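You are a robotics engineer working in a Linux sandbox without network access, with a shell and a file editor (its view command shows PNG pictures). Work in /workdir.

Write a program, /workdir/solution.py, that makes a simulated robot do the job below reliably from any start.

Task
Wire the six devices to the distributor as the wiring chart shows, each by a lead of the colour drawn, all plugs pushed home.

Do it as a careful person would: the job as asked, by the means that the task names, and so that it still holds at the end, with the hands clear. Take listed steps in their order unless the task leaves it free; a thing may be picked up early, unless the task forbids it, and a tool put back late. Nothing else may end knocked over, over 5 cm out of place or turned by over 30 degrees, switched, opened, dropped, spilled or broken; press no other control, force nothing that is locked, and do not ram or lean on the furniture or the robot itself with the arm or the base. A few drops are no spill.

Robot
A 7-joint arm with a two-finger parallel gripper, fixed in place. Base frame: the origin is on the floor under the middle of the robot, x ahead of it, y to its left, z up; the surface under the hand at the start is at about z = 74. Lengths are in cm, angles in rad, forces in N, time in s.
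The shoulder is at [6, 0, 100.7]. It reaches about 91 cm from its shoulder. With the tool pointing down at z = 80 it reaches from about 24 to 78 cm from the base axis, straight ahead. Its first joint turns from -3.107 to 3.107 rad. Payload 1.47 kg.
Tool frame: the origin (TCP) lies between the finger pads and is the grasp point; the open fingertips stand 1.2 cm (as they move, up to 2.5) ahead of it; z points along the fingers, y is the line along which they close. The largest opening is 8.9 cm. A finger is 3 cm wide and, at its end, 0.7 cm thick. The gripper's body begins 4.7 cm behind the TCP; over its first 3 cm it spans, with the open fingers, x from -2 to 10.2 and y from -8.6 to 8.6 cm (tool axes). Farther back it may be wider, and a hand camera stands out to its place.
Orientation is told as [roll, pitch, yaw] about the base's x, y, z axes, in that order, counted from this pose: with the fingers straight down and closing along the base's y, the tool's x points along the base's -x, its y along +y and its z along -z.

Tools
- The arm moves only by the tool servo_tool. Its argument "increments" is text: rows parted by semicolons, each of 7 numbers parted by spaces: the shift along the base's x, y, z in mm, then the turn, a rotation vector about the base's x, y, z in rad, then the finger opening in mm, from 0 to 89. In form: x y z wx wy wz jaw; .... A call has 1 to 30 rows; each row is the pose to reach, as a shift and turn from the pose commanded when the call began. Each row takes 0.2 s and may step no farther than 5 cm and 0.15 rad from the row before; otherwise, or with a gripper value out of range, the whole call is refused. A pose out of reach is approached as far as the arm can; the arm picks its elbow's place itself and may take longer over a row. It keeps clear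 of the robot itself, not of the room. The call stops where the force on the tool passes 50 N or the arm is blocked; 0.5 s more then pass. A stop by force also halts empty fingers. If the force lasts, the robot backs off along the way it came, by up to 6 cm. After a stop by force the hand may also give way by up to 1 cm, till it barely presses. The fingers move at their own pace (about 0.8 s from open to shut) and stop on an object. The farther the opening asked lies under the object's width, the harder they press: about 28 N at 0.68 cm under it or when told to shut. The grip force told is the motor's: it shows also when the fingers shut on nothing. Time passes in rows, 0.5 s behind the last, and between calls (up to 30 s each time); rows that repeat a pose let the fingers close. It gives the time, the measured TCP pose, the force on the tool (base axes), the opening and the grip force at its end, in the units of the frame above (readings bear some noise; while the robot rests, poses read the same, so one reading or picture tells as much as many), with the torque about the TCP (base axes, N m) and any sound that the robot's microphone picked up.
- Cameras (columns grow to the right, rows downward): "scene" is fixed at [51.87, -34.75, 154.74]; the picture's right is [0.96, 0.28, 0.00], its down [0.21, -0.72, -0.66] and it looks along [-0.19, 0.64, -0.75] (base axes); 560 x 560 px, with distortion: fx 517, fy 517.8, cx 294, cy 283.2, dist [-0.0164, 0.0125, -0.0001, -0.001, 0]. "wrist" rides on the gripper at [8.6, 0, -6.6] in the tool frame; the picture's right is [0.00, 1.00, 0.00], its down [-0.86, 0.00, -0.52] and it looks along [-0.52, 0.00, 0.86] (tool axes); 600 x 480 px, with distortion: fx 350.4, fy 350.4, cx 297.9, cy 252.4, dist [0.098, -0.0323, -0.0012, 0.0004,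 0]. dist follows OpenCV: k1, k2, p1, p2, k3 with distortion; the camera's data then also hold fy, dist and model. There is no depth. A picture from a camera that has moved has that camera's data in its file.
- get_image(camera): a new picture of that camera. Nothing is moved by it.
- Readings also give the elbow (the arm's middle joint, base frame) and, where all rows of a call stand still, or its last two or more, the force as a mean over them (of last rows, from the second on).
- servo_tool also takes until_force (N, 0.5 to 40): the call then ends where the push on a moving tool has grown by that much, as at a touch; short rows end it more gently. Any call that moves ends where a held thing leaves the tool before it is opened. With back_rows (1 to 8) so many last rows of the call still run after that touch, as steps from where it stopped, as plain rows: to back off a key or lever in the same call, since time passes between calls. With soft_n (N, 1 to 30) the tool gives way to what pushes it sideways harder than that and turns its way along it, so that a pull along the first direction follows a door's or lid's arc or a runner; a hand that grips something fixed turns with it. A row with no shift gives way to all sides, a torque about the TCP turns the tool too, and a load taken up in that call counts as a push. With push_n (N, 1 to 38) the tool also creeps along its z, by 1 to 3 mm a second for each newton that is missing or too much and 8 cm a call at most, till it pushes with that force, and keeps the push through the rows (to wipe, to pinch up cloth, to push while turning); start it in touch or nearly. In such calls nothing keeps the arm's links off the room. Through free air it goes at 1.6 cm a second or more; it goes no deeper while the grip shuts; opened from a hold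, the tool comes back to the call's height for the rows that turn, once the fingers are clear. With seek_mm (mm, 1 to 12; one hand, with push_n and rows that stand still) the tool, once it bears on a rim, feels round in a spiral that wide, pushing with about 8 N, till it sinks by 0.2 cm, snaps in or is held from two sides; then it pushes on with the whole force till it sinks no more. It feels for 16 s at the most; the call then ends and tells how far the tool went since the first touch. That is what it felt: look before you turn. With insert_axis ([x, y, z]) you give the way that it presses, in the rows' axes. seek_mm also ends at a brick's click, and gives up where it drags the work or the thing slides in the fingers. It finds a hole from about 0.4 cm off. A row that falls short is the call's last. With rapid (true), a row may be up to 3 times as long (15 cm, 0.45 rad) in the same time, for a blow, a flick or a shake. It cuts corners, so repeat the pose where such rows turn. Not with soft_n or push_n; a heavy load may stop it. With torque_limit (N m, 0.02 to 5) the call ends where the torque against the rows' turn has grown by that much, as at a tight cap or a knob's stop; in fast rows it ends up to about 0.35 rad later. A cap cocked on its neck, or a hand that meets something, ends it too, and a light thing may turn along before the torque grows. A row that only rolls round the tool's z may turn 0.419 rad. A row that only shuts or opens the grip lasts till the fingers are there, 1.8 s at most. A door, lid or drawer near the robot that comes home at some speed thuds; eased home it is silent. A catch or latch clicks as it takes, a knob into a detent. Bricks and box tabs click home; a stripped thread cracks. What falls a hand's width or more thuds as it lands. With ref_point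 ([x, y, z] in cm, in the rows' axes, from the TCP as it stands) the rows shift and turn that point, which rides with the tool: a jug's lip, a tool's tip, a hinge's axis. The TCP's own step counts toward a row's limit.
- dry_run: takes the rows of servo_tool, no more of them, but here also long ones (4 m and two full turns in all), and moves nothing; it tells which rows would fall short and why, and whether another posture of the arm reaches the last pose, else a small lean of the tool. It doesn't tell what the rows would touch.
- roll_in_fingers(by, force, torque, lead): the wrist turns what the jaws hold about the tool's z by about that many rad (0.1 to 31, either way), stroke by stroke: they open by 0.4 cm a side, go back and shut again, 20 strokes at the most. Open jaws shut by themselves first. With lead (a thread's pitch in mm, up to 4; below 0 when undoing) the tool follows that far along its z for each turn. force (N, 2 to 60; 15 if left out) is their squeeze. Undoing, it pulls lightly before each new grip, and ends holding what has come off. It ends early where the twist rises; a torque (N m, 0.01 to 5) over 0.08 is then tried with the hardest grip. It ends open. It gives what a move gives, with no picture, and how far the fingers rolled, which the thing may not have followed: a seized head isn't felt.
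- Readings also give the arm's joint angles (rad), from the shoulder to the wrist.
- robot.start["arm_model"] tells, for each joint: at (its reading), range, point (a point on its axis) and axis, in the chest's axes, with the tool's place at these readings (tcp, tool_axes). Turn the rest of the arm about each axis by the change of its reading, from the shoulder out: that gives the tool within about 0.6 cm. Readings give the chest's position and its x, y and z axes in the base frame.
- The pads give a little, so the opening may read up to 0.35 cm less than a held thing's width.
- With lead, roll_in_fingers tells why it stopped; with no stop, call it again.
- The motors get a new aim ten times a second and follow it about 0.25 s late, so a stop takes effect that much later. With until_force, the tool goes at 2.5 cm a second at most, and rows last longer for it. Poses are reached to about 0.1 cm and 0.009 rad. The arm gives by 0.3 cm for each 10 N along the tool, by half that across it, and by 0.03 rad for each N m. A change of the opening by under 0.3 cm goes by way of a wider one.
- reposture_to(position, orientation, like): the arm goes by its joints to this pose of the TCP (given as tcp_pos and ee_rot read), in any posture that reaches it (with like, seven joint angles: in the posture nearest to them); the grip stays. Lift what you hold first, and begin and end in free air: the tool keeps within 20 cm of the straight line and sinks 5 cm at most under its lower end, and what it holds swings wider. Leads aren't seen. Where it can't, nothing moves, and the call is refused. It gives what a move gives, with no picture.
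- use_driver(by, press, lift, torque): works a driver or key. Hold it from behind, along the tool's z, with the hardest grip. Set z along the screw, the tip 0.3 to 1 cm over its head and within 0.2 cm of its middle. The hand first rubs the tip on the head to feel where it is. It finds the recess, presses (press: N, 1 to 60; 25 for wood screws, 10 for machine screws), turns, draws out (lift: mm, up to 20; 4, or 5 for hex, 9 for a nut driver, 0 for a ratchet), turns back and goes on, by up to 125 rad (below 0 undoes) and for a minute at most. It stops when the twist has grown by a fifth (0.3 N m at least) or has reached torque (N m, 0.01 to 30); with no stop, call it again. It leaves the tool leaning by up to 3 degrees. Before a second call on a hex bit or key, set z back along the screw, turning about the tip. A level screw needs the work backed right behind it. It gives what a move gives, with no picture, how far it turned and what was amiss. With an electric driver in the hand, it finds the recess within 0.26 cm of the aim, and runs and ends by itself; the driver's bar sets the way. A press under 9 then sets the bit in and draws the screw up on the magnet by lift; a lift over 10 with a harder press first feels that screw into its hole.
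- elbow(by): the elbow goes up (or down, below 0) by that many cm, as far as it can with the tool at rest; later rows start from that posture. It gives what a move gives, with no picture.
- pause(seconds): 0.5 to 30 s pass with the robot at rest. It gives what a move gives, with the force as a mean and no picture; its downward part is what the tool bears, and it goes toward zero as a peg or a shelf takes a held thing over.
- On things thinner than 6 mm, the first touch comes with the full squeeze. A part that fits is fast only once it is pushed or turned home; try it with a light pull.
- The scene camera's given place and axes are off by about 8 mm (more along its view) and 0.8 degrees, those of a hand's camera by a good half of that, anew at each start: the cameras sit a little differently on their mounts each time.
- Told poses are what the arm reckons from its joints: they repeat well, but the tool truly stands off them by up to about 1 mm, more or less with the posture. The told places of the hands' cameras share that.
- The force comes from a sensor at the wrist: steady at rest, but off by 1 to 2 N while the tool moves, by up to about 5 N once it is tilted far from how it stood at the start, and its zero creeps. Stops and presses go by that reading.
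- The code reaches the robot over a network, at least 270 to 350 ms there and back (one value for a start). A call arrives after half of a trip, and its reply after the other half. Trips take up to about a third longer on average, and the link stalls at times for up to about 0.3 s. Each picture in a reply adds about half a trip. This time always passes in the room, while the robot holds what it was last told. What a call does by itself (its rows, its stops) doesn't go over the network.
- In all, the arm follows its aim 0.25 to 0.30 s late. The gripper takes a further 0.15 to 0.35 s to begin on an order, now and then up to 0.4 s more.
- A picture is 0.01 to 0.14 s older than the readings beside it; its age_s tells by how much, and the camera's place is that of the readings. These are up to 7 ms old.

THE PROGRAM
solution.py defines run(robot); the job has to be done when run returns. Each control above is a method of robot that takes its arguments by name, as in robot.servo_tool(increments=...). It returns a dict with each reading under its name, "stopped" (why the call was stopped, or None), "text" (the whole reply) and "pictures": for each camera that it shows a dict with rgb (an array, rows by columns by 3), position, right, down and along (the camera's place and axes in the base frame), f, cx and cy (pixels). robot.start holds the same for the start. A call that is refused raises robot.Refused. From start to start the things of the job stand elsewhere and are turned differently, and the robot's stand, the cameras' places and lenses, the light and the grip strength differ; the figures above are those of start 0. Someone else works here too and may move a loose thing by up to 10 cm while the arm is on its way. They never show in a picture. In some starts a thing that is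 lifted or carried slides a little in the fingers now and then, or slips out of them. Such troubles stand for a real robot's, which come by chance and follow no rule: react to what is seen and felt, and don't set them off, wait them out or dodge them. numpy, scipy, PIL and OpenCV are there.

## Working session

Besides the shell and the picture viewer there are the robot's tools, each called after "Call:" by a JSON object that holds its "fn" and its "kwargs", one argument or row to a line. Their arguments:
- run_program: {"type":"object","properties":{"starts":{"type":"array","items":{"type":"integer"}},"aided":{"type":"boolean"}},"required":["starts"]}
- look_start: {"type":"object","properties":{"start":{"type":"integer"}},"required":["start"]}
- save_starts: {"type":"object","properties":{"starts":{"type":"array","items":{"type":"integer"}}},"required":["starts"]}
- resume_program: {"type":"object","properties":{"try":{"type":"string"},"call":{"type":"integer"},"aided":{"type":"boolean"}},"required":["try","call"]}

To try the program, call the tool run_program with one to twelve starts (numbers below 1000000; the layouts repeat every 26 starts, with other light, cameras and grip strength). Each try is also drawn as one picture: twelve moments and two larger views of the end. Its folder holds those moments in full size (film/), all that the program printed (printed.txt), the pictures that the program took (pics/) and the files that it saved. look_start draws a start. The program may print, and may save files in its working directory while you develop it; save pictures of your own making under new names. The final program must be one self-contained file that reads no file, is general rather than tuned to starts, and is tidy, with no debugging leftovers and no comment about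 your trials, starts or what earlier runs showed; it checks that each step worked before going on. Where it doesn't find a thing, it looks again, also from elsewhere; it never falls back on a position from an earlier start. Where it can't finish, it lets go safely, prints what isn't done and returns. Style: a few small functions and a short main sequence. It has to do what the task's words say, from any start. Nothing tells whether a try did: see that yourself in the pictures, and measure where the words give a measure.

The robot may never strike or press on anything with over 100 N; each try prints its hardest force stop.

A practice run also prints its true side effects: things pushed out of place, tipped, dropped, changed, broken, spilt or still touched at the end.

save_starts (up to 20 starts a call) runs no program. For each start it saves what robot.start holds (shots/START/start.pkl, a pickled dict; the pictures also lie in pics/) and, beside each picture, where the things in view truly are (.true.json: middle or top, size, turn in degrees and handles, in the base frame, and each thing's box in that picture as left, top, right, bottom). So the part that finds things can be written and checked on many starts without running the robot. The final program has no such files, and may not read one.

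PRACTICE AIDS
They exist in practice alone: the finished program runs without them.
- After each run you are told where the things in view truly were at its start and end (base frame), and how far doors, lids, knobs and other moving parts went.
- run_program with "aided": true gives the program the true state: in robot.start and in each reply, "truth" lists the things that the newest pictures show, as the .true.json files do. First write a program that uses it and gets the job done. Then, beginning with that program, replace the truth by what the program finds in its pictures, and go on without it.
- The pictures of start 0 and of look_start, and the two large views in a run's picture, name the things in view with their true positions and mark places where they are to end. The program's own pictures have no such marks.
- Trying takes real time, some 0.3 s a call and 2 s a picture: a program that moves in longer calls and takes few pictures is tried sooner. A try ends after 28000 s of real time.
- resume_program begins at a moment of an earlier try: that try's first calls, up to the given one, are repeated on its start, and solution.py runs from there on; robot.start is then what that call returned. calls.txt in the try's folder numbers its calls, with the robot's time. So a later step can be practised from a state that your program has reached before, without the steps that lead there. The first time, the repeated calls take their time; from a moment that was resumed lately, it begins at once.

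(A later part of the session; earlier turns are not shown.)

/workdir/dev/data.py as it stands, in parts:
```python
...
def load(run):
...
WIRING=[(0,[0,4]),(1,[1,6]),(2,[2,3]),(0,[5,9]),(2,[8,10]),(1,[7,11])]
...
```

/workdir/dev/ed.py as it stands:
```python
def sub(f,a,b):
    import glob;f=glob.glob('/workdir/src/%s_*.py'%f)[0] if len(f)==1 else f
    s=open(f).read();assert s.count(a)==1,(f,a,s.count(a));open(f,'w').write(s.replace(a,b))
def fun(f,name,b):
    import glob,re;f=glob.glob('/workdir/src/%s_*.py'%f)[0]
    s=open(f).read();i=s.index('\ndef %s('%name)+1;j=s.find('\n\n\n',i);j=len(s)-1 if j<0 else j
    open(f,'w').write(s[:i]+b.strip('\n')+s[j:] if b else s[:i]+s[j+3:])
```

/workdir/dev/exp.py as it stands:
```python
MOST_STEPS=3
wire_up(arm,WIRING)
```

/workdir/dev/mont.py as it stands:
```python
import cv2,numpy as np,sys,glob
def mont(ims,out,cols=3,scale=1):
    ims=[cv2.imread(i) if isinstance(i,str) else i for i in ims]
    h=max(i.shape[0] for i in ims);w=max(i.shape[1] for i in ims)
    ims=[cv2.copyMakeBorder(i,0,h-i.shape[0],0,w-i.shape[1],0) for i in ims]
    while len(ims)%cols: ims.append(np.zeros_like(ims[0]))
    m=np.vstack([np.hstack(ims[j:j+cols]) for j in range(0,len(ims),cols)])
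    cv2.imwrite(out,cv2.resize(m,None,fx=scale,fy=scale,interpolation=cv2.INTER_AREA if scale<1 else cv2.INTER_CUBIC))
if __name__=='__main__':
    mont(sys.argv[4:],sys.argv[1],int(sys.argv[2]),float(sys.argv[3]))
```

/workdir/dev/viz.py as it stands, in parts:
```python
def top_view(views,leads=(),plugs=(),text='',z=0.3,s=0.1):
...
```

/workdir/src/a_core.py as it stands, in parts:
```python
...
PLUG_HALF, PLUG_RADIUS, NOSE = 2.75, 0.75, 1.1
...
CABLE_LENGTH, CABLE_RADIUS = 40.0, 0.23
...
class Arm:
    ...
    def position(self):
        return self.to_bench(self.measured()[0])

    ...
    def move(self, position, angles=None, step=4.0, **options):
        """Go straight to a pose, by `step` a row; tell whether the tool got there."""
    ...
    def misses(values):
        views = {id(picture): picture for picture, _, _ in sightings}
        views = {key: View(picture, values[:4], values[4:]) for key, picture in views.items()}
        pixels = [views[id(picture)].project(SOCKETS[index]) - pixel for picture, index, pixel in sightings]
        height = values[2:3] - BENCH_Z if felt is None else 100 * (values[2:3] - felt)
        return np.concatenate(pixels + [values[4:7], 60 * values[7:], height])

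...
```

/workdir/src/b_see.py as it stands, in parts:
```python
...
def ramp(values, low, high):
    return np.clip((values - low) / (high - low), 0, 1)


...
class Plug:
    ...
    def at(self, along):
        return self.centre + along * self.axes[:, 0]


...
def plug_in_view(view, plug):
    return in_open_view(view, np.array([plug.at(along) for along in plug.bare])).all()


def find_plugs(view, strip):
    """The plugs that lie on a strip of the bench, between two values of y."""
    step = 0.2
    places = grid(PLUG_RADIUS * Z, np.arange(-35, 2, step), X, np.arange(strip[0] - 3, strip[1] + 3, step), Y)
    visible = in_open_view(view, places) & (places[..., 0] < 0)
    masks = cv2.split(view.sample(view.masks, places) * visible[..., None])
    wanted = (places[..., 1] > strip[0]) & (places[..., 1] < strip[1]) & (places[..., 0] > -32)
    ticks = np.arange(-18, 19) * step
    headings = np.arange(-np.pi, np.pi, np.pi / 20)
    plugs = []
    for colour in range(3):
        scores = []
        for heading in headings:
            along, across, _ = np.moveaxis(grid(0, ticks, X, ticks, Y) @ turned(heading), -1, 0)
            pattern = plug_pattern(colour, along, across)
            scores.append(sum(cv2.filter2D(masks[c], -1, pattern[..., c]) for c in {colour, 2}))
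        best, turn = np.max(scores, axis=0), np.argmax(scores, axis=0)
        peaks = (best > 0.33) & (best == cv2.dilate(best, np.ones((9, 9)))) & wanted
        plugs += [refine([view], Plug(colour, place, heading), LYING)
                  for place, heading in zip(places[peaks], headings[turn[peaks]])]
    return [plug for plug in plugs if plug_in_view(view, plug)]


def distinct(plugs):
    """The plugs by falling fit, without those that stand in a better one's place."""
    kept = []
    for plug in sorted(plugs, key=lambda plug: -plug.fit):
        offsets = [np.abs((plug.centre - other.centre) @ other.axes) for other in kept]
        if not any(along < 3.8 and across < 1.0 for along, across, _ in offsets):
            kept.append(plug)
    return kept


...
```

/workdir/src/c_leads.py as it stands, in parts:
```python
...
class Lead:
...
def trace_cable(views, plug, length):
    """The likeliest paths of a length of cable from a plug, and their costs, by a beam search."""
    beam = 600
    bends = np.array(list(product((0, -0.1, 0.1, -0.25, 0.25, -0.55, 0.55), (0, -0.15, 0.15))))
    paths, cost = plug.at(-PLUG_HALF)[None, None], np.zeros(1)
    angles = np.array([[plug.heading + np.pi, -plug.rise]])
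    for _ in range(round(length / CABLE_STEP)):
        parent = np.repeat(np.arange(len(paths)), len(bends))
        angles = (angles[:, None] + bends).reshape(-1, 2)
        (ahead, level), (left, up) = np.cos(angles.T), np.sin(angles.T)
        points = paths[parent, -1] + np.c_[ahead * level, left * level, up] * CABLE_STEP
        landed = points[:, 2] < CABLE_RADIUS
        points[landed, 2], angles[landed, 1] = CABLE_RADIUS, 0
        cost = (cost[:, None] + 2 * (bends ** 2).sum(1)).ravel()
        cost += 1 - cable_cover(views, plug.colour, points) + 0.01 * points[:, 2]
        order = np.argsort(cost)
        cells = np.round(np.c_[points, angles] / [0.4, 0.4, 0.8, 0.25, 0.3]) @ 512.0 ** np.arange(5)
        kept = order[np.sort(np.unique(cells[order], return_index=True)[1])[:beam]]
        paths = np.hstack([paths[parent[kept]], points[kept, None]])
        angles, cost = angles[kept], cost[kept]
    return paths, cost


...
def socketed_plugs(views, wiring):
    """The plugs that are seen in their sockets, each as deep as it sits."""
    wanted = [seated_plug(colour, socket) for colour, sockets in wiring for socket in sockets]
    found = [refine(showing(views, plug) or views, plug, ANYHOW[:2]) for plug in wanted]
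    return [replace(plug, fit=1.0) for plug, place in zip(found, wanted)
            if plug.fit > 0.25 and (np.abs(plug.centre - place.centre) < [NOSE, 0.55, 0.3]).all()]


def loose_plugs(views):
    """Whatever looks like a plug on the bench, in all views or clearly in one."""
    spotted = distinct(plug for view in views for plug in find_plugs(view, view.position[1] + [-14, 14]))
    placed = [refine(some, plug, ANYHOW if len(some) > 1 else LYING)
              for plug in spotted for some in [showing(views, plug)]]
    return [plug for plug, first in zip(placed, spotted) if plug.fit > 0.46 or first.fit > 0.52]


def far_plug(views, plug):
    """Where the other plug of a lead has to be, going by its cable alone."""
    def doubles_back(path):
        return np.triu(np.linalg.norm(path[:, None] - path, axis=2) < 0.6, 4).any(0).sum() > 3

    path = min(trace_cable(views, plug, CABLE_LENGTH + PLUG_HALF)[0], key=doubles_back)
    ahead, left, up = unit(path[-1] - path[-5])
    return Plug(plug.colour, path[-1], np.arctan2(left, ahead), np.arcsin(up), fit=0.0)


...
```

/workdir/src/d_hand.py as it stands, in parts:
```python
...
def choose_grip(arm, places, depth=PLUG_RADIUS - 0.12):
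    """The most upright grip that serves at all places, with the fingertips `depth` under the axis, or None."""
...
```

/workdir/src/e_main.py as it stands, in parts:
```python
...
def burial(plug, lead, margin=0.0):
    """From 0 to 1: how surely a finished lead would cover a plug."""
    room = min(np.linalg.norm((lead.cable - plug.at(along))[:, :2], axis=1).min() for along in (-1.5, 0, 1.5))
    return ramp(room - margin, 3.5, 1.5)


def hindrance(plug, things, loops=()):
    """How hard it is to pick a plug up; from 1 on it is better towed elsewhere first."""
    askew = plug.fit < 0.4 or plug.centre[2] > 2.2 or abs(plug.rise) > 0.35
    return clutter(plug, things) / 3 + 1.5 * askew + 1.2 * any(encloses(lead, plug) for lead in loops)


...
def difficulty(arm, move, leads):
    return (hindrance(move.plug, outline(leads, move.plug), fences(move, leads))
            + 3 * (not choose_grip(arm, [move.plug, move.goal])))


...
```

```bash
cd /workdir && cat src/e_main.py dev/log.py dev/build.sh dev/ed.py
```

```text
# ---------------------------------------------------------------- the order of work

@dataclass
class Move:
    """A plug that has yet to go to its goal, and the same for the other end of its lead."""
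    lead: Lead
    plug: Plug
    goal: Plug
    partner: Plug
    partner_goal: Plug

    @property
    def cable(self):
        return self.lead.cable[::1 if self.plug is self.lead.ends[0] else -1]


@dataclass
class Tow:
    """Where and how to take the cable of a move's plug, and which way to pull it."""
    move: Move
    place: Plug
    grip: Grip
    pull: np.ndarray
    cost: float


def open_moves(leads, wiring):
    """The moves that are left, with each lead given to the nearest connection of its colour."""
    def way(lead, sockets):
        return sum((end.centre[1] - SOCKETS[socket, 1]) ** 2 + 1e6 * (end.socket not in (None, socket))
                   for end, socket in zip(lead.ends, sockets))

    cost = [[min(way(lead, sockets), way(lead, sockets[::-1])) + 1e8 * (lead.ends[0].colour != colour)
             for colour, sockets in wiring] for lead in leads]
    moves = []
    for lead, index in zip(leads, linear_sum_assignment(cost)[1]):
        colour, sockets = wiring[index]
        goals = [seated_plug(colour, socket) for socket in min(permutations(sockets), key=lambda s: way(lead, s))]
        moves += [Move(lead, lead.ends[end], goals[end], lead.ends[1 - end], goals[1 - end]) for end in (0, 1)]
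    return [move for move in moves if np.linalg.norm(move.plug.centre - move.goal.centre) > 0.45]


def outline(leads, without=None, skip=10):
    """Points (x, y, z, radius) along leads, leaving out one plug and the cable's points next to it."""
    points = [[*end.at(along), plug_radius(along)] for lead in leads for end in lead.ends if end is not without
              for along in np.linspace(-2.5, 2.5, 9)]
    for lead in leads:
        first, last = (skip * (end is without) for end in lead.ends)
        points += [[*point, CABLE_RADIUS] for point in lead.cable[first:len(lead.cable) - last]]
    return np.reshape(points, (-1, 4))


def clutter(place, things):
    """How much of the things lies over a plug or where the fingers go down beside it."""
    along, across, up = ((things[:, :3] - place.centre) @ turned(place.heading)).T
    room, high = np.abs(across) - things[:, 3], ramp(up + things[:, 3], -0.2, 0.6)
    beside = ramp(room, 2.4, 1.4) * ramp(np.abs(along + 0.4), 2.8, 1.8) * (0.25 + 0.75 * high)
    over = ramp(room, 1.2, 0.6) * ramp(np.abs(along), 4.5, 3) * high
    return np.maximum(beside, over).sum()


def finished_lead(move):
    """Roughly how a lead will hang once both of its plugs are in."""
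    t = np.linspace(0, 1, 58)[:, None]
    first, second = move.goal.at(-PLUG_HALF), move.partner_goal.at(-PLUG_HALF)
    curves = [first + (second - first) * t ** 2 * (3 - 2 * t) - bow * t * (1 - t) * X for bow in range(20, 90, 2)]
    return Lead((move.goal, move.partner_goal),
                min(curves, key=lambda curve: abs(np.linalg.norm(np.diff(curve, axis=0), axis=1).sum() - CABLE_LENGTH - 1)))


def burial(plug, lead, margin=0.0):
    """From 0 to 1: how surely a finished lead would cover a plug."""
    room = min(np.linalg.norm((lead.cable - plug.at(along))[:, :2], axis=1).min() for along in (-1.5, 0, 1.5))
    return ramp(room - margin, 3.5, 1.5)


def hindrance(plug, things, loops=()):
    """How hard it is to pick a plug up; from 1 on it is better towed elsewhere first."""
    askew = plug.fit < 0.4 or plug.centre[2] > 2.2 or abs(plug.rise) > 0.35
    return clutter(plug, things) / 3 + 1.5 * askew + 1.2 * any(encloses(lead, plug) for lead in loops)


def lies_under(lead, other):
    """Whether a lead's cable passes under another's: well below it, or hidden by it."""
    apart = np.linalg.norm(lead.cable[:, None, :2] - other.cable[:, :2], axis=2)
    lower = other.cable[:, 2] - lead.cable[:, None, 2]
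    hidden = lead.shows[:, None] < other.shows - 0.15
    return ((apart < 0.55) & np.where(np.abs(lower) > 1.5, lower > 0, hidden)).any()


def encloses(lead, plug):
    """Whether a plug is inside the loop that a finished lead makes with the rail."""
    loop = np.vstack([lead.cable[0] + 20 * X, lead.cable, lead.cable[-1] + 20 * X])[:, :2]
    return cv2.pointPolygonTest(loop.astype(np.float32), plug.centre[:2].tolist(), False) > 0


def fences(move, leads):
    """The finished leads that a move would hook its cable round, if it took the plug from inside them."""
    return [lead for lead in leads if lead.finished and lies_under(move.lead, lead)
            and (move.partner.socket is not None or not encloses(lead, move.partner))
            and (encloses(lead, move.partner_goal) or not encloses(lead, move.goal))]


def difficulty(arm, move, leads):
    return (hindrance(move.plug, outline(leads, move.plug), fences(move, leads))
            + 3 * (not choose_grip(arm, [move.plug, move.goal])))


def in_the_way(move, moves):
    """The moves of other leads whose plugs this move's lead would bury."""
    lead = finished_lead(move)
    return [other for other in moves if other.lead is not move.lead and burial(other.plug, lead) > 0.6]


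def harm(move, later):
    """How much trouble laying a move's lead makes for a later move."""
    if later.lead is move.lead:
        return 0
    travel = np.abs([move.goal.centre - move.plug.centre, move.partner_goal.centre - move.partner.centre])[:, 1].max()
    return burial(later.plug, finished_lead(move)) + (0.3 + travel / 16) * lies_under(move.lead, later.lead)


def next_move(arm, moves, leads):
    """Finish a lead that is begun; else begin the best order of leads, with an end that need not pass the other."""
    def effort(move):
        side = np.sign(move.goal.centre[1] - move.partner_goal.centre[1])
        passing = ramp(side * (move.goal.centre[1] - move.partner.centre[1]), 9, 3)
        both = sum(min(difficulty(arm, own, leads), 1.5) * (1 if own is move else 0.4)
                   for own in moves if own.lead is move.lead)
        span = np.linalg.norm(move.goal.centre - move.partner.centre)
        return both + 4 * passing + span / 60 - 100 * (move.partner.socket is not None)

    harms = np.array([[harm(move, later) for later in moves] for move in moves])
    owners = np.unique([id(move.lead) for move in moves], return_inverse=True)[1]
    turns = np.array(list(permutations(range(owners.max() + 1))))[:, owners]
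    totals = (harms * (turns[:, :, None] < turns[:, None])).max(1).sum(1)
    costs = [effort(move) + 0.2 * harms[index].sum() + totals[turns[:, index] == 0].min()
             for index, move in enumerate(moves)]
    return moves[np.argmin(costs)]


def ploughing(points, pulls, things):
    """For each pull, how far some points would shove things ahead of them."""
    offsets = (things[:, None, :2] - points[:, :2]).reshape(-1, 2) @ [1, 1j]
    ways = pulls[:, :2] @ [1, 1j]
    relative = offsets[np.abs(offsets) < np.abs(ways).max() + 1, None] * np.abs(ways) / ways
    met = np.where((relative.real > 0) & (np.abs(relative.imag) < 0.6), relative.real, np.inf)
    return np.maximum(np.abs(ways) + 1 - met.min(0, initial=np.inf), 0)


def parking_costs(move, moves, coming, leads, pulls):
    """For each pull, how bad a place it leaves the plug in, now and with the leads still to be laid."""
    others = [lead for lead in leads if lead is not move.lead]
    things, loops, own = outline(others), fences(move, leads), outline([move.lead], move.plug, 40)
    later = [(finished_lead(other), 2 if other is coming else 0.25) for other in moves if other.lead is not move.lead]
    axis = move.partner.axes[:, 0]
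    follows = 0.8 * (move.partner.socket is None) * np.outer(pulls @ axis, axis)
    strand = np.vstack([move.plug.centre, move.cable[:36]])
    costs = (ploughing(strand, pulls, outline([lead for lead in others if not lead.finished])) / 6
             + ploughing(strand[:16], pulls - follows, own) / 3)
    for index, (pull, follow) in enumerate(zip(pulls, follows)):
        plug = lying(replace(move.plug, centre=move.plug.centre + pull, fit=1.0))
        x, y, _ = plug.centre
        edges = ramp(x, -23, -29) + ramp(x, -9, -4) + ramp(abs(y), 43, 48)
        edges += ramp(move.partner.centre[0] + follow[0], -25, -31)
        costs[index] += (hindrance(plug, np.vstack([things, own + [*follow, 0.7]]), loops) + 3 * edges
                         + pull @ pull / 200 + sum(weight * burial(plug, lead, 1.0) for lead, weight in later))
    return costs


def plan_tow(arm, move, moves, coming, leads, tried):
    """The best tow that gets a plug to a free place, or None; the more were tried, the more it varies."""
    pulls = np.array([length * turned(heading)[:, 0] for length in (3, 5, 7, 9, 12, 15)
                      for heading in np.arange(24) * np.pi / 12])
    chance = np.random.default_rng(tried).uniform(0, 0.25 * min(tried, 6), len(pulls))
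    parking = parking_costs(move, moves, coming, leads, pulls) + chance
    cable, options = move.cable, []
    for index in range(3, 36):
        ahead, left, _ = cable[index - 2] - cable[index + 2]
        place = Plug(move.plug.colour, cable[index], wrap(2 * np.arctan2(left, ahead)) / 2)
        things = outline(leads, move.plug, index + 8)
        taut = unit(place.centre - move.plug.centre)
        astray = np.linalg.norm(pulls - np.maximum(pulls @ taut, 0)[:, None] * taut, axis=1) * ramp(index, 3, 16)
        path = place.centre + np.linspace(0.1, 1, 12)[:, None, None] * pulls
        high = things[things[:, 2] > place.centre[2] + TOW_LIFT - 0.5]
        snags = (np.linalg.norm(path[..., None, :2] - high[:, :2], axis=3) < 1.8).any((0, 2))
        spare = CABLE_LENGTH - index * CABLE_STEP - np.linalg.norm(path[-1] - cable[-1], axis=1)
        costs = parking + clutter(place, things) + index / 25 + astray / 5 + 3 * snags + chance[index]
        options += [(cost, place, pull) for cost, pull in zip(costs[spare > 3], pulls[spare > 3])]
    for cost, place, pull in sorted(options, key=lambda option: option[0])[:400]:
        grip = choose_grip(arm, [place, replace(place, centre=place.centre + pull)], 0.9)
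        if grip and choose_grip(arm, [lying(replace(move.plug, centre=move.plug.centre + pull)), move.goal]):
            return Tow(move, place, grip, pull, cost)
    return None


def raised(plug, height, back=0.0):
    return replace(plug, centre=np.append(plug.at(-back)[:2], height), rise=0.0)


def flight(move, leads):
    """A plug's way to its socket, as high as its cable allows, so that the cable passes over the other leads."""
    def above(plug, back):
        span = np.linalg.norm((plug.at(-back) - move.partner.centre)[:2])
        return raised(plug, CARRY_Z if held_down else np.interp(span, [20, 30], [HIGH_Z, CARRY_Z]), back)

    held_down = any(lies_under(move.lead, lead) for lead in leads if lead.finished)
    drags = move.partner.socket is None and abs(move.goal.centre[1] - move.partner.centre[1]) > 22
    return [above(move.plug, 0 if move.plug.socket is None else STAND_OFF),
            above(move.goal, 17 if drags else STAND_OFF + 1), raised(move.goal, CARRY_Z, STAND_OFF)]


def resting_place(move, leads):
    """Above a free place near a plug's socket."""
    things = outline(leads, move.plug, 40)
    places = [lying(replace(move.goal, centre=move.goal.centre + [x, y, 0]))
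              for x, y in product(range(-20, -5), range(-8, 9))]
    return raised(min(places, key=lambda place: hindrance(place, things)
                      + np.linalg.norm(place.centre - move.goal.centre) / 30), CARRY_Z)


def useful_tow(arm, move, moves, leads, misses, tows):
    """A tow that is worth doing before a move, of its own plug or of one in the way, or None."""
    wanted = [(other, 2.0) for other in in_the_way(move, moves) if tows[other.goal.socket] < 3]
    trouble = difficulty(arm, move, leads) + 0.5 * misses[move.goal.socket]
    if move.plug.socket is None and trouble > 0.9 + 0.1 * tows[move.goal.socket]:
        wanted.append((move, 1 + 1.5 * trouble + misses[move.goal.socket]))
    LOG("plan", "%s %s h%.2f r%.2f -> %d diff %.1f wanted %s" % (COLOURS[move.plug.colour], move.plug.centre, move.plug.heading, move.plug.rise, move.goal.socket, trouble, [b.goal.socket for b, _ in wanted]))
    plans = [(plan_tow(arm, other, moves, move, leads, tows[other.goal.socket]), worth) for other, worth in wanted]
    return min((plan for plan, worth in plans if plan and plan.cost < worth), key=lambda plan: plan.cost, default=None)


def work_once(arm, leads, moves, misses, tows):
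    """Plug one plug in, or tow one to a better place."""
    move = next_move(arm, moves, leads)
    tow = useful_tow(arm, move, moves, leads, misses, tows)
    if tow:
        LOG("TOW", "%s %s at %s by %s cost %.1f tilt %.2f" % (COLOURS[tow.place.colour], tow.move.plug.centre, tow.place.centre, tow.pull, tow.cost, tow.grip.tilt), plug=tow.place, goal=replace(tow.place, centre=tow.place.centre + tow.pull))
        tows[tow.move.goal.socket] += 1
        drag(arm, tow.place, tow.grip, tow.pull)
        misses[tow.move.goal.socket] = 0
    else:
        misses[move.goal.socket] += 1
        LOG("MOVE", plug=move.plug, goal=move.goal)
        plug_in(arm, move.plug, move.goal, flight(move, leads), resting_place(move, leads))


def get_ready(arm):
    sightings = locate_rail(arm)
    wiring = read_chart(arm, sightings)
    fit_frame(arm, sightings, feel_bench(arm, survey(arm, wiring)))
    LOG("frame", "%s %s" % (arm.frame, arm.mount))
    return wiring


def wire_up(arm, wiring):
    misses, tows = Counter(), Counter()
    for _ in range(MOST_STEPS):
        leads = survey(arm, wiring)
        moves = open_moves(leads, wiring)
        if not moves:
            return
        try:
            work_once(arm, leads, moves, misses, tows)
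        except Missed as reason:
            LOG("MISSED", str(reason))
            set_down(arm)
        let_go(arm)
    raise Failed("too many tries")


def run(robot):
    arm = Arm(robot)
    try:
        wire_up(arm, get_ready(arm))
    except Failed as reason:
        print(f"Not done: {reason}")
import pickle as _pk, time as _tm, traceback as _tb
exec(open('/workdir/dev/viz.py').read())
np.set_printoptions(precision=2,suppress=True,linewidth=200)
_L=[];_T=[];_R=[None];_I=[]
def LOG(kind,text='',**k):
    e=dict(kind=kind,text=text,call=_R[0].n,state={n:v for n,v in vars(_A[0]).items() if n not in('robot','reading')},joints=_A[0].reading['joint angles'])
    if 'views' in k:
        V=k.pop('views');e['pics']=[dict(v.picture,rgb=cv2.imencode('.png',v.rgb)[1]) for v in V];e['frame']=_A[0].frame;e['mount']=_A[0].mount
    if 'arm' in k:
        a=k.pop('arm');e['pos']=a.position;e['axes']=a.axes;e['gap']=a.gap
    def plain(x):
        if hasattr(x,'__dataclass_fields__'): return (type(x).__name__,{n:plain(v) for n,v in vars(x).items()})
        return [plain(y) for y in x] if isinstance(x,(list,tuple)) else x
    e.update({n:plain(v) for n,v in k.items()});_L.append(e)
    if kind=='survey':
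        text+=' #%d doubt %s minfit %.2f'%(len(_I),np.array([l.doubt for l in k['leads']]).round(),min([p.fit for l in k['leads'] for p in l.ends],default=0))
        _I.append(top_view(V,k['leads'],[] if len(k['leads'])==6 else k['plugs'],text))
    if 'goal' in k and _I:
        a,b=[(int((55-p.centre[1])*10),int((2-p.centre[0])*10)) for p in (k['plug'],k['goal'])];cv2.arrowedLine(_I[-1],a,b,(255,255,255),1,tipLength=.05)
    if text: _T.append('%4d %s%s %s'%(_R[0].n,'' if kind in('plan','TOW','survey') else '   ',kind,text))
_run=run;_A=[None];_init=Arm.__init__
def _ini(s,r): _init(s,r);_A[0]=s
Arm.__init__=_ini
class _Rob:
    def __init__(s,r): s.r=r;s.n=0;s.start=r.start;s.Refused=r.Refused;s.heard=[];s.t=0
    def __getattr__(s,name):
        def call(**k):
            s.n+=1;r=getattr(s.r,name)(**k)
            if name=='get_image': r['pictures'][k['camera']]['truth']=r.get('truth')
            if r.get('heard'): s.heard.append(r['heard'])
            if r.get('heard') not in (None,'snap'): _T.append('%4d HEARD %s'%(s.n,r['heard']))
            if r.get('stopped') and not k.get('until_force') and not k.get('seek_mm'): _T.append('%4d STOPPED %s'%(s.n,r['stopped']))
            s.t=r.get('time_s',s.t)
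            return r
        return call
def _resume(robot):
    j,state=min(_pk.load(open('/workdir/tmp/resume.pkl','rb')),key=lambda x:np.abs(np.subtract(x[0],robot.start['joint angles'])).sum())
    arm=Arm.__new__(Arm);vars(arm).update(state,robot=robot,reading=robot.start);_A[0]=arm
    globals().update(arm=arm,WIRING=[(0,[0,4]),(1,[1,6]),(2,[2,3]),(0,[5,9]),(2,[8,10]),(1,[7,11])])
    try: exec(open('/workdir/dev/exp.py').read(),globals())
    except Failed as e: print(e)
def run(robot):
    _R[0]=_Rob(robot);t=_tm.time()
    try:
        if robot.start['time_s']>1: _resume(_R[0])
        else: _run(_R[0])
    except Exception: print(_tb.format_exc()[-700:])
    _pk.dump(_L,open('log.pkl','wb'));open('log.txt','w').write('\n'.join(_T)+'\n')
    for i,im in enumerate(_I): cv2.imwrite('top%02d.jpg'%i,im)
    from collections import Counter
    print(dict(Counter(e['kind'] for e in _L if e['kind'].isupper())),dict(Counter(_R[0].heard)),'t',int(_R[0].t),int(_tm.time()-t))
cd /workdir; cat src/*.py dev/log.py > solution.py; python3 -c "exec(open('solution.py').read())"
def sub(f,a,b):
    import glob;f=glob.glob('/workdir/src/%s_*.py'%f)[0] if len(f)==1 else f
    s=open(f).read();assert s.count(a)==1,(f,a,s.count(a));open(f,'w').write(s.replace(a,b))
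def fun(f,name,b):
    import glob,re;f=glob.glob('/workdir/src/%s_*.py'%f)[0]
    s=open(f).read();i=s.index('\ndef %s('%name)+1;j=s.find('\n\n\n',i);j=len(s)-1 if j<0 else j
    open(f,'w').write(s[:i]+b.strip('\n')+s[j:] if b else s[:i]+s[j+3:])
```

```bash
cd /workdir && cat dev/rp.py dev/data.py dev/viz.py dev/show.sh; ls; ls runs 2>/dev/null | tail -15; python3 dev/rp.py 013_104:11,12,13,14 013_112:21,22
```

```text
exec(open('/workdir/dev/data.py').read())
ims=[]
for a in sys.argv[1:]:
    r,ks=a.split(':');S=[e for e in load(r.replace('_','_start')) if e['kind']=='survey']
    for k in ks.split(','):
        print(r,k);ims.append(cv2.resize(replan(S[int(k)],True),None,fx=.6,fy=.6,interpolation=cv2.INTER_AREA))
ims+=[ims[0]*0]*(-len(ims)%3)
cv2.imwrite('/workdir/tmp/m.jpg',np.vstack([np.hstack(ims[i:i+3]) for i in range(0,len(ims),3)]))
import sys,glob,pickle,time;sys.path.insert(0,'/workdir/dev')
from mont import mont
exec(''.join(open(f).read() for f in sorted(glob.glob('/workdir/src/*.py'))))
np.set_printoptions(precision=2,suppress=True,linewidth=200)
def sets():
    for f in sorted(glob.glob('/workdir/runs/00[67]*/data.pkl')):
        D=pickle.load(open(f,'rb'));D['name']=f.split('/')[-2];D['V']=lambda p,D=D:View(p,D['frame'],D['mount']);yield D
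exec(open('/workdir/dev/viz.py').read())
def LOG(*a,**k): pass
def load(run):
    def back(x):
        if isinstance(x,tuple) and isinstance(x[0],str): return globals()[x[0]](**{n:back(v) for n,v in x[1].items() if n in globals()[x[0]].__dataclass_fields__})
        return [back(y) for y in x] if isinstance(x,list) else x
    L=pickle.load(open(glob.glob('/workdir/runs/%s/log.pkl'%run)[0],'rb'))
    for e in L:
        for k in list(e): e[k]=back(e[k])
        if 'pics' in e: e['views']=[View(dict(p,rgb=cv2.imdecode(p['rgb'],1)),e['frame'],e['mount']) for p in e['pics']]
    return L
WIRING=[(0,[0,4]),(1,[1,6]),(2,[2,3]),(0,[5,9]),(2,[8,10]),(1,[7,11])]
def fake(e):
    a=Arm.__new__(Arm);a.frame=e['frame'];a.mount=e['mount'];a.base_shoulder=np.array([6,0,100.7]);vars(a).update(e.get('state',{}));return a
def resee(views):
    plugs=distinct(socketed_plugs(views,WIRING)+loose_plugs(views))
    return [l for c in range(3) for l in find_leads(views,[p for p in plugs if p.colour==c])],plugs
def replan(e,again=False):
    global LOG,plug_in,drag
    leads,plugs=resee(e['views']) if again else (e['leads'],e['plugs'])
    im=top_view(e['views'],leads,[] if len(leads)==6 else plugs,str(np.array([l.doubt for l in leads]).round()))
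    def LOG(kind,text='',**k):
        if text: print('  ',kind,text)
        if 'goal' in k:
            a,b=[(int((55-p.centre[1])*10),int((2-p.centre[0])*10)) for p in (k['plug'],k['goal'])];cv2.arrowedLine(im,a,b,(255,255,255),1,tipLength=.05)
    plug_in=drag=lambda *a:None
    if len(leads)==6 and open_moves(leads,WIRING):
        try: work_once(fake(e),leads,open_moves(leads,WIRING),Counter(),Counter())
        except Missed as x: print(x)
    return im
def top_view(views,leads=(),plugs=(),text='',z=0.3,s=0.1):
  places=grid(z*Z,np.arange(2,-38,-s),X,np.arange(55,-52,-s),Y)
  out=np.zeros(places.shape,np.uint8);best=np.full(places.shape[:2],1e9)
  for v in views:
    d=np.abs(places[...,1]-v.position[1])+1e3*~in_open_view(v,places)
    im=v.sample(v.rgb,places);m=d<best;out[m]=im[m];best=np.minimum(best,d)
  out=out[...,::-1].copy()
  px=lambda P:np.c_[(55-P[:,1])/s,(2-P[:,0])/s].round().astype(int)
  for i,l in enumerate(leads):
    for p,q in zip(px(l.cable),l.cable): cv2.circle(out,tuple(p),max(1,int(1+q[2]*.7)),[(0,0,255),(255,80,0)][i%2],1)
  for p in [e for l in leads for e in l.ends]+list(plugs):
    a,b=px(np.array([p.at(-2.75),p.at(2.75)]));cv2.arrowedLine(out,tuple(a),tuple(b),(255,0,255),1)
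    cv2.putText(out,'%d'%(p.fit*100),tuple(a+[6,0]),0,.4,(0,0,200),1)
  cv2.putText(out,text,(5,15),0,0.5,(255,0,0),1)
  return out
# usage: sh dev/show.sh batch scale cols start:n,n,n ...
b=$1;sc=$2;c=$3;shift 3;F=""
for a in "$@"; do s=${a%%:*}; for n in $(echo ${a#*:} | tr , ' '); do F="$F runs/${b}_start$s/top$(printf %02d $n).jpg"; done; done
python3 dev/mont.py tmp/m.jpg $c $sc $F
dev
pics
runs
shots
solution.py
src
start0
tmp
011_start38
011_start48
012_start35
013_start104
013_start105
013_start106
013_start107
013_start108
013_start109
013_start110
013_start111
013_start112
013_start113
013_start114
013_start115
013_104 11
   plan green [-15.03  28.09   0.63] h0.94 r0.01 -> 1 diff 0.0 wanted []
013_104 12
   plan yellow [-4.8  15.6   0.71] h-0.86 r-0.02 -> 4 diff 0.0 wanted []
013_104 13
   plan yellow [-5.19 11.48  1.58] h0.01 r-0.64 -> 0 diff 9.7 wanted [0]
   TOW yellow [-5.19 11.48  1.58] at [-12.13  12.18   3.71] by [-1.5  2.6  0. ] cost 7.0 tilt 0.10
013_104 14
013_112 21
   plan yellow [-12.27 -23.41   0.82] h-1.08 r0.01 -> 5 diff 3.5 wanted [5]
   TOW yellow [-12.27 -23.41   0.82] at [-19.3  -10.42   0.23] by [-0.78  2.9   0.  ] cost 2.1 tilt 0.10
013_112 22
   plan yellow [-13.63 -21.23   0.74] h-1.12 r0.00 -> 5 diff 1.6 wanted [5]
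   TOW yellow [-13.63 -21.23   0.74] at [-18.7   -9.66   0.23] by [1.5 2.6 0. ] cost 2.2 tilt 0.10
```

View /workdir/tmp/m.jpg

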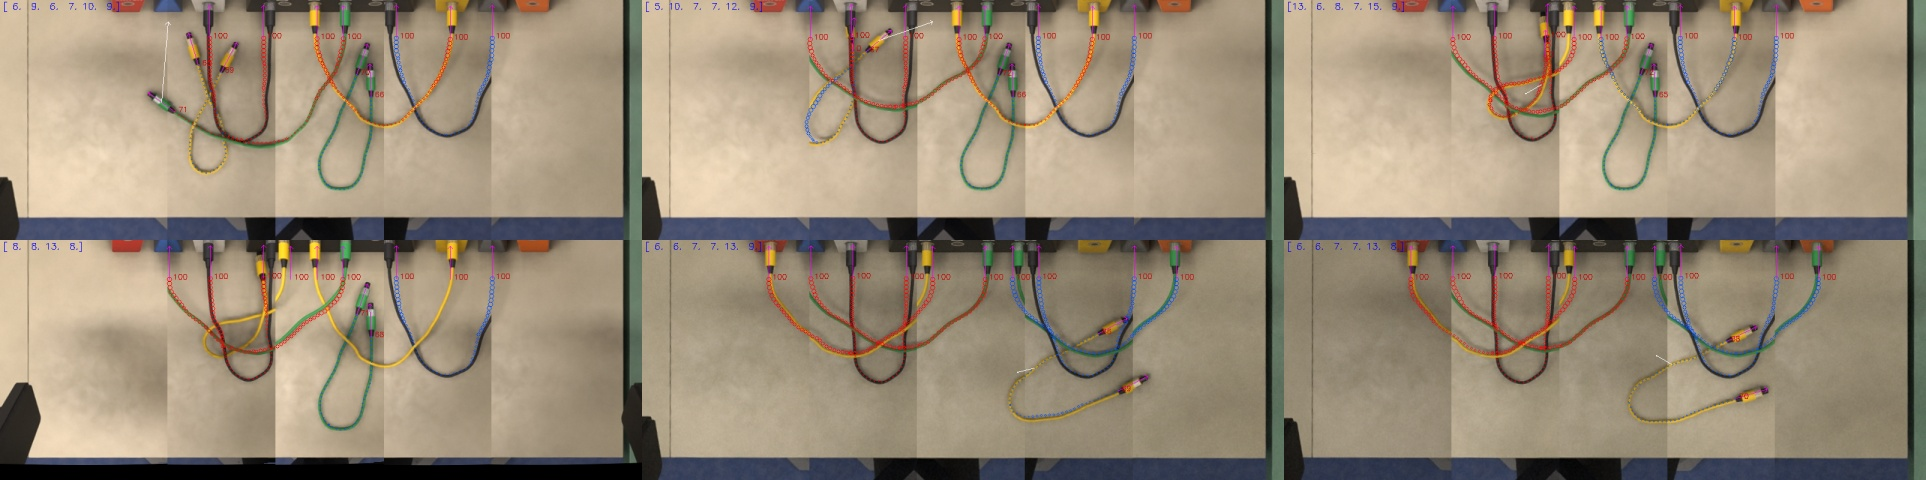

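```bash
cd /workdir && cat > tmp/t1.py <<'E'
exec(open('/workdir/dev/data.py').read())
S=[e for e in load('013_start104') if e['kind']=='survey']
print(len(S))
ims=[]
for k in range(13,len(S)):
    V=S[k]['views']
    plugs=[p for p in distinct(socketed_plugs(V,WIRING)+loose_plugs(V)) if p.colour==0]
    print(k,[(p.centre,p.socket,round(p.fit,2)) for p in plugs])
    leads=[]
    for p in plugs:
        f=far_plug(V,p);print('   far',f.centre,f.heading,f.rise)
        paths,c=trace_cable(V,p,CABLE_LENGTH+PLUG_HALF);print('   ',c[:3])
        if p.socket==4: leads.append(Lead((p,f),paths[0]))
    ims.append(top_view(V,leads)[:300,150:650])
    ims.append(cv2.resize(V[1 if V[0].position[1]>0 else -2].rgb[...,::-1],(500,400))[:300])
cv2.imwrite('tmp/m.jpg',np.vstack([np.hstack(ims[0::2]),np.hstack(ims[1::2])]))
E
python3 tmp/t1.py
```

```text
16
13 [(array([-1.72,  6.66,  5.  ]), 4, 1.0), (array([-1.71,  2.21,  5.  ]), 5, 1.0), (array([ -1.71, -19.97,   5.  ]), 9, 1.0)]
   far [-5.19 11.48  1.58] 0.008407346410204936 -0.6376590230023985
    [9.7  9.73 9.74]
   far [ -1.64 -19.98   5.12] 0.008407346410201409 0.0
    [6.83 6.83 6.85]
   far [-1.79  2.56  5.51] 0.09159265358979216 0.14999999999999974
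    [6.35 6.37 6.39]
14 [(array([-1.73,  6.61,  5.  ]), 4, 1.0), (array([-1.75,  2.18,  5.  ]), 5, 1.0), (array([ -1.75, -19.99,   5.  ]), 9, 1.0)]
   far [-5.12  6.5   5.18] -0.3585018452932858 0.6055656835128534
    [9.58 9.59 9.61]
   far [ -1.58 -20.4    5.43] -0.09159265358979471 0.14999999999999977
    [6.53 6.55 6.55]
   far [-2.23  2.39  5.2 ] 0.09159265358979216 0.14999999999999974
    [6.48 6.5  6.5 ]
15 [(array([-1.66,  6.63,  5.  ]), 4, 1.0), (array([-1.69,  2.21,  5.  ]), 5, 1.0), (array([ -1.69, -19.96,   5.  ]), 9, 1.0), (array([-1.42,  7.68,  0.64]), None, np.float64(0.26))]
   far [-5.15  6.69  5.4 ] -0.2334073464102068 0.6077785322343907
    [10.39 10.42 10.47]
   far [ -2.27 -19.96   5.31] 0.00840734641020247 0.1499999999999998
    [6.44 6.46 6.46]
   far [-2.27  2.29  5.31] 0.041592653589792514 0.14999999999999974
    [6.59 6.6  6.61]
   far [-4.39  6.52  4.95] -0.24996749235114793 0.2379186651451761
    [14.21 14.24 14.26]
```

View /workdir/tmp/m.jpg

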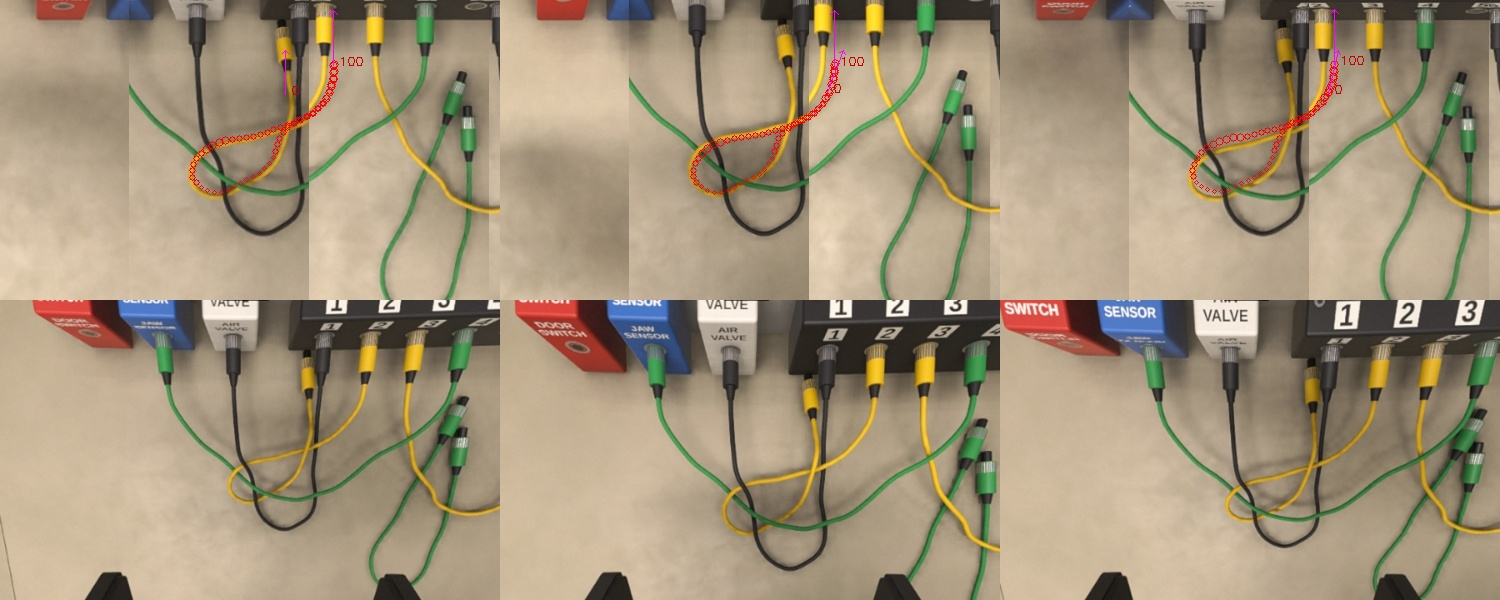

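```bash
cd /workdir && cat > tmp/e1.py <<'E'
exec(open('dev/ed.py').read())
sub('c','''        angles, cost = angles[kept], cost[kept]
''','''        retraced = np.linalg.norm((paths[:, :-6] - paths[:, -1:]) * [1, 1, 0.4], axis=2) < 0.7
        angles, cost = angles[kept], cost[kept] + 0.6 * retraced.any(1)
''')
fun('c','far_plug','''
def far_plug(views, plug):
    """Where the other plug of a lead has to be, going by its cable alone."""
    path = trace_cable(views, plug, CABLE_LENGTH + PLUG_HALF)[0][0]
    ahead, left, _ = path[-1] - path[-5]
    return Plug(plug.colour, path[-1], np.arctan2(left, ahead), fit=0.0)
''')
E
python3 tmp/e1.py; cat >> tmp/t1.py <<'E'
for k in range(12,len(S)):
    V=S[k]['views']
    print(k,[(round(v.position[1]),p.centre,round(p.fit,2)) for v in V for p in find_plugs(v,v.position[1]+[-14,14]) if p.colour==0])
E
python3 tmp/t1.py
```

```text
16
13 [(array([-1.72,  6.66,  5.  ]), 4, 1.0), (array([-1.71,  2.21,  5.  ]), 5, 1.0), (array([ -1.71, -19.97,   5.  ]), 9, 1.0)]
   far [-2.75 11.81  0.88] 0.10840734641020419 0.0
    [11.33 11.35 11.37]
   far [ -1.64 -19.98   5.12] 0.008407346410201409 0.0
    [6.83 6.83 6.85]
   far [-1.79  2.56  5.51] 0.09159265358979214 0.0
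    [6.35 6.37 6.39]
14 [(array([-1.73,  6.61,  5.  ]), 4, 1.0), (array([-1.75,  2.18,  5.  ]), 5, 1.0), (array([ -1.75, -19.99,   5.  ]), 9, 1.0)]
   far [-1.91 11.51  0.26] 0.04159265358979334 0.0
    [11.42 11.44 11.46]
   far [ -1.58 -20.4    5.43] -0.09159265358979471 0.0
    [6.53 6.55 6.55]
   far [-2.23  2.39  5.2 ] 0.09159265358979214 0.0
    [6.48 6.5  6.5 ]
15 [(array([-1.66,  6.63,  5.  ]), 4, 1.0), (array([-1.69,  2.21,  5.  ]), 5, 1.0), (array([ -1.69, -19.96,   5.  ]), 9, 1.0), (array([-1.42,  7.68,  0.64]), None, np.float64(0.26))]
   far [-6.7   8.94  9.84] -0.48780782016167396 0.0
    [11.39 11.51 11.54]
   far [ -2.27 -19.96   5.31] 0.00840734641020247 0.0
    [6.44 6.46 6.46]
   far [-2.27  2.29  5.31] 0.04159265358979252 0.0
    [6.59 6.6  6.61]
   far [-2.97 11.4   0.33] -0.07496749235114791 0.0
    [15.99 16.01 16.01]
12 [(18, array([-4.83, 15.63,  0.75]), np.float64(0.74)), (18, array([-2.72, 20.39,  0.75]), np.float64(0.48)), (0, array([-0.89,  2.55,  0.75]), np.float64(0.51)), (-18, array([ -0.99, -20.33,   0.75]), np.float64(0.28))]
13 [(18, array([-2.5 , 11.7 ,  0.75]), np.float64(0.67)), (18, array([-0.92,  5.14,  0.75]), np.float64(0.49)), (0, array([-2.6 , 11.85,  0.75]), np.float64(0.35)), (0, array([-0.89,  2.47,  0.75]), np.float64(0.53)), (0, array([-0.9 ,  7.52,  0.75]), np.float64(0.52)), (-18, array([ -0.97, -20.27,   0.75]), np.float64(0.28))]
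14 [(-18, array([ -0.19, -20.33,   0.75]), np.float64(0.27)), (0, array([-7.86, -5.29,  0.75]), np.float64(0.37)), (0, array([-2.4 , 11.67,  0.75]), np.float64(0.39)), (0, array([-0.14,  2.6 ,  0.75]), np.float64(0.43)), (0, array([-0.15,  7.69,  0.75]), np.float64(0.43)), (18, array([-2.37, 11.63,  0.75]), np.float64(0.63)), (18, array([0.01, 4.99, 0.75]), np.float64(0.4))]
15 [(18, array([-2.53, 11.67,  0.75]), np.float64(0.69)), (18, array([-1.39,  5.01,  0.75]), np.float64(0.49)), (0, array([-7.85, -5.28,  0.75]), np.float64(0.34)), (0, array([-2.55, 11.78,  0.75]), np.float64(0.34)), (0, array([-1.41,  2.52,  0.75]), np.float64(0.52)), (0, array([-1.43,  7.64,  0.75]), np.float64(0.53)), (-18, array([ -1.43, -20.27,   0.75]), np.float64(0.32))]
```

View /workdir/tmp/m.jpg

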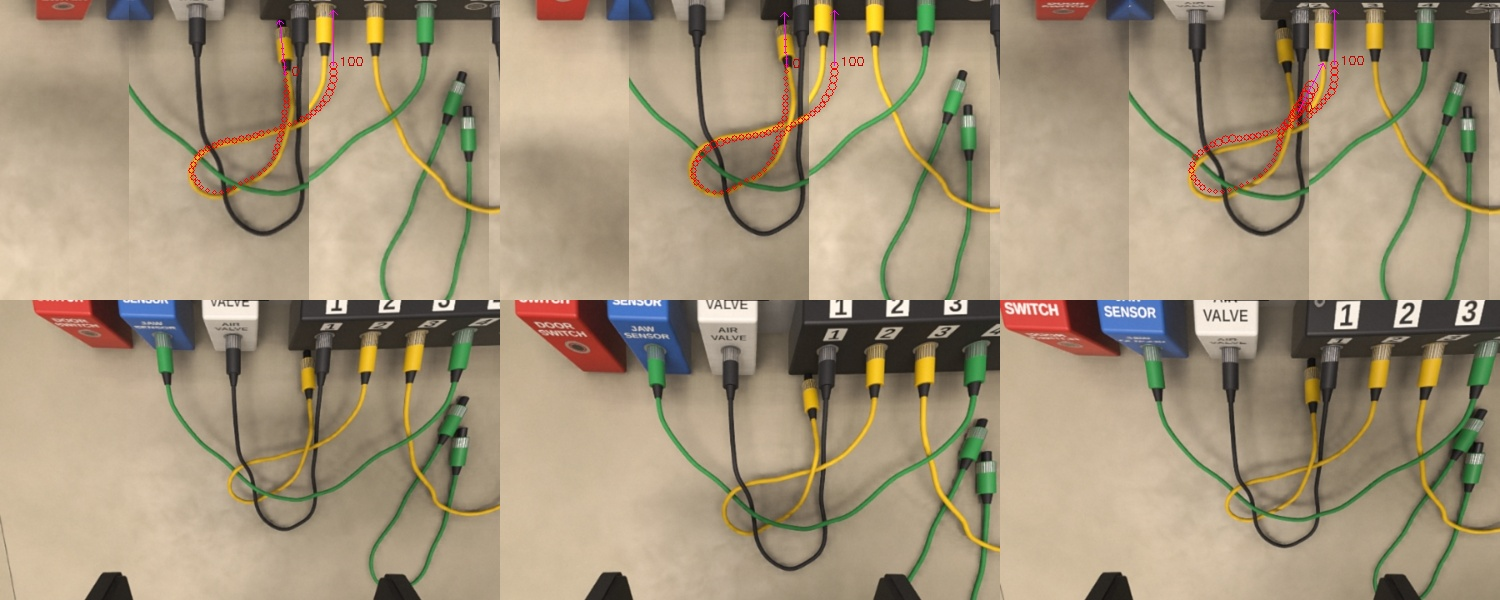

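```bash
cd /workdir && cat > tmp/e2.py <<'E'
exec(open('dev/ed.py').read())
sub('b','''        offsets = [np.abs((plug.centre - other.centre) @ other.axes) for other in kept]
        if not any(along < 3.8 and across < 1.0 for along, across, _ in offsets):
''','''        if not any((np.abs((plug.centre - other.centre) @ other.axes) < [3.8, 1.0, 2.5]).all() for other in kept):
''')
sub('b','''    return [plug for plug in plugs if plug_in_view(view, plug)]''','''    return [plug for plug in plugs if plug_in_view(view, plug) and plug.at(PLUG_HALF)[0] < 0.6]''')
sub('e','''        costs[index] += (hindrance(plug, np.vstack([things, own + [*follow, 0.7]]), loops) + 3 * edges
                         + pull @ pull / 200 + sum(weight * burial(plug, lead, 1.0) for lead, weight in later))
''','''        trouble = hindrance(plug, np.vstack([things, own + [*follow, 0.7]]), loops)
        costs[index] += (trouble + ramp(trouble, 0.6, 1.1) + 3 * edges + pull @ pull / 200
                         + sum(weight * burial(plug, lead, 1.0) for lead, weight in later))
''')
sub('e','''    trouble = difficulty(arm, move, leads) + 0.5 * misses[move.goal.socket]
''','''    wanted += [(other, 4.0) for other in moves if other.plug is move.partner and move.plug.socket is None
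               and tows[other.goal.socket] < 2 and not choose_grip(arm, [other.plug, other.goal])]
    trouble = difficulty(arm, move, leads) + 0.5 * misses[move.goal.socket]
''')
E
python3 tmp/e2.py; python3 dev/rp.py 013_104:12,13,14,15 013_112:21,22
```

```text
013_104 12
   plan yellow [-4.8  15.6   0.71] h-0.86 r-0.02 -> 4 diff 0.0 wanted []
013_104 13
   plan yellow [-2.65 11.78  1.25] h0.08 r-0.25 -> 0 diff 8.3 wanted [0]
   TOW yellow [-2.65 11.78  1.25] at [-12.59  12.37   3.25] by [-4.33  2.5   0.  ] cost 9.5 tilt 0.10
013_104 14
   plan yellow [-2.54 11.7   1.05] h0.06 r-0.24 -> 0 diff 8.2 wanted [0]
   TOW yellow [-2.54 11.7   1.05] at [-11.91  12.19   3.35] by [-4.33  2.5   0.  ] cost 10.6 tilt 0.10
013_104 15
   plan yellow [-2.65 11.76  1.17] h0.07 r-0.26 -> 0 diff 8.3 wanted [0]
   TOW yellow [-2.65 11.76  1.17] at [-12.02  11.96   3.51] by [-4.33  2.5   0.  ] cost 12.5 tilt 0.10
013_112 21
   plan yellow [-12.27 -23.41   0.82] h-1.08 r0.01 -> 5 diff 3.5 wanted [5]
   TOW yellow [-12.27 -23.41   0.82] at [-19.3  -10.42   0.23] by [-3.5  -6.06  0.  ] cost 2.3 tilt 0.10
013_112 22
   plan yellow [-13.63 -21.23   0.74] h-1.12 r0.00 -> 5 diff 1.6 wanted [5]
   TOW yellow [-13.63 -21.23   0.74] at [-18.7   -9.66   0.23] by [-6.   10.39  0.  ] cost 2.3 tilt 0.10
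```

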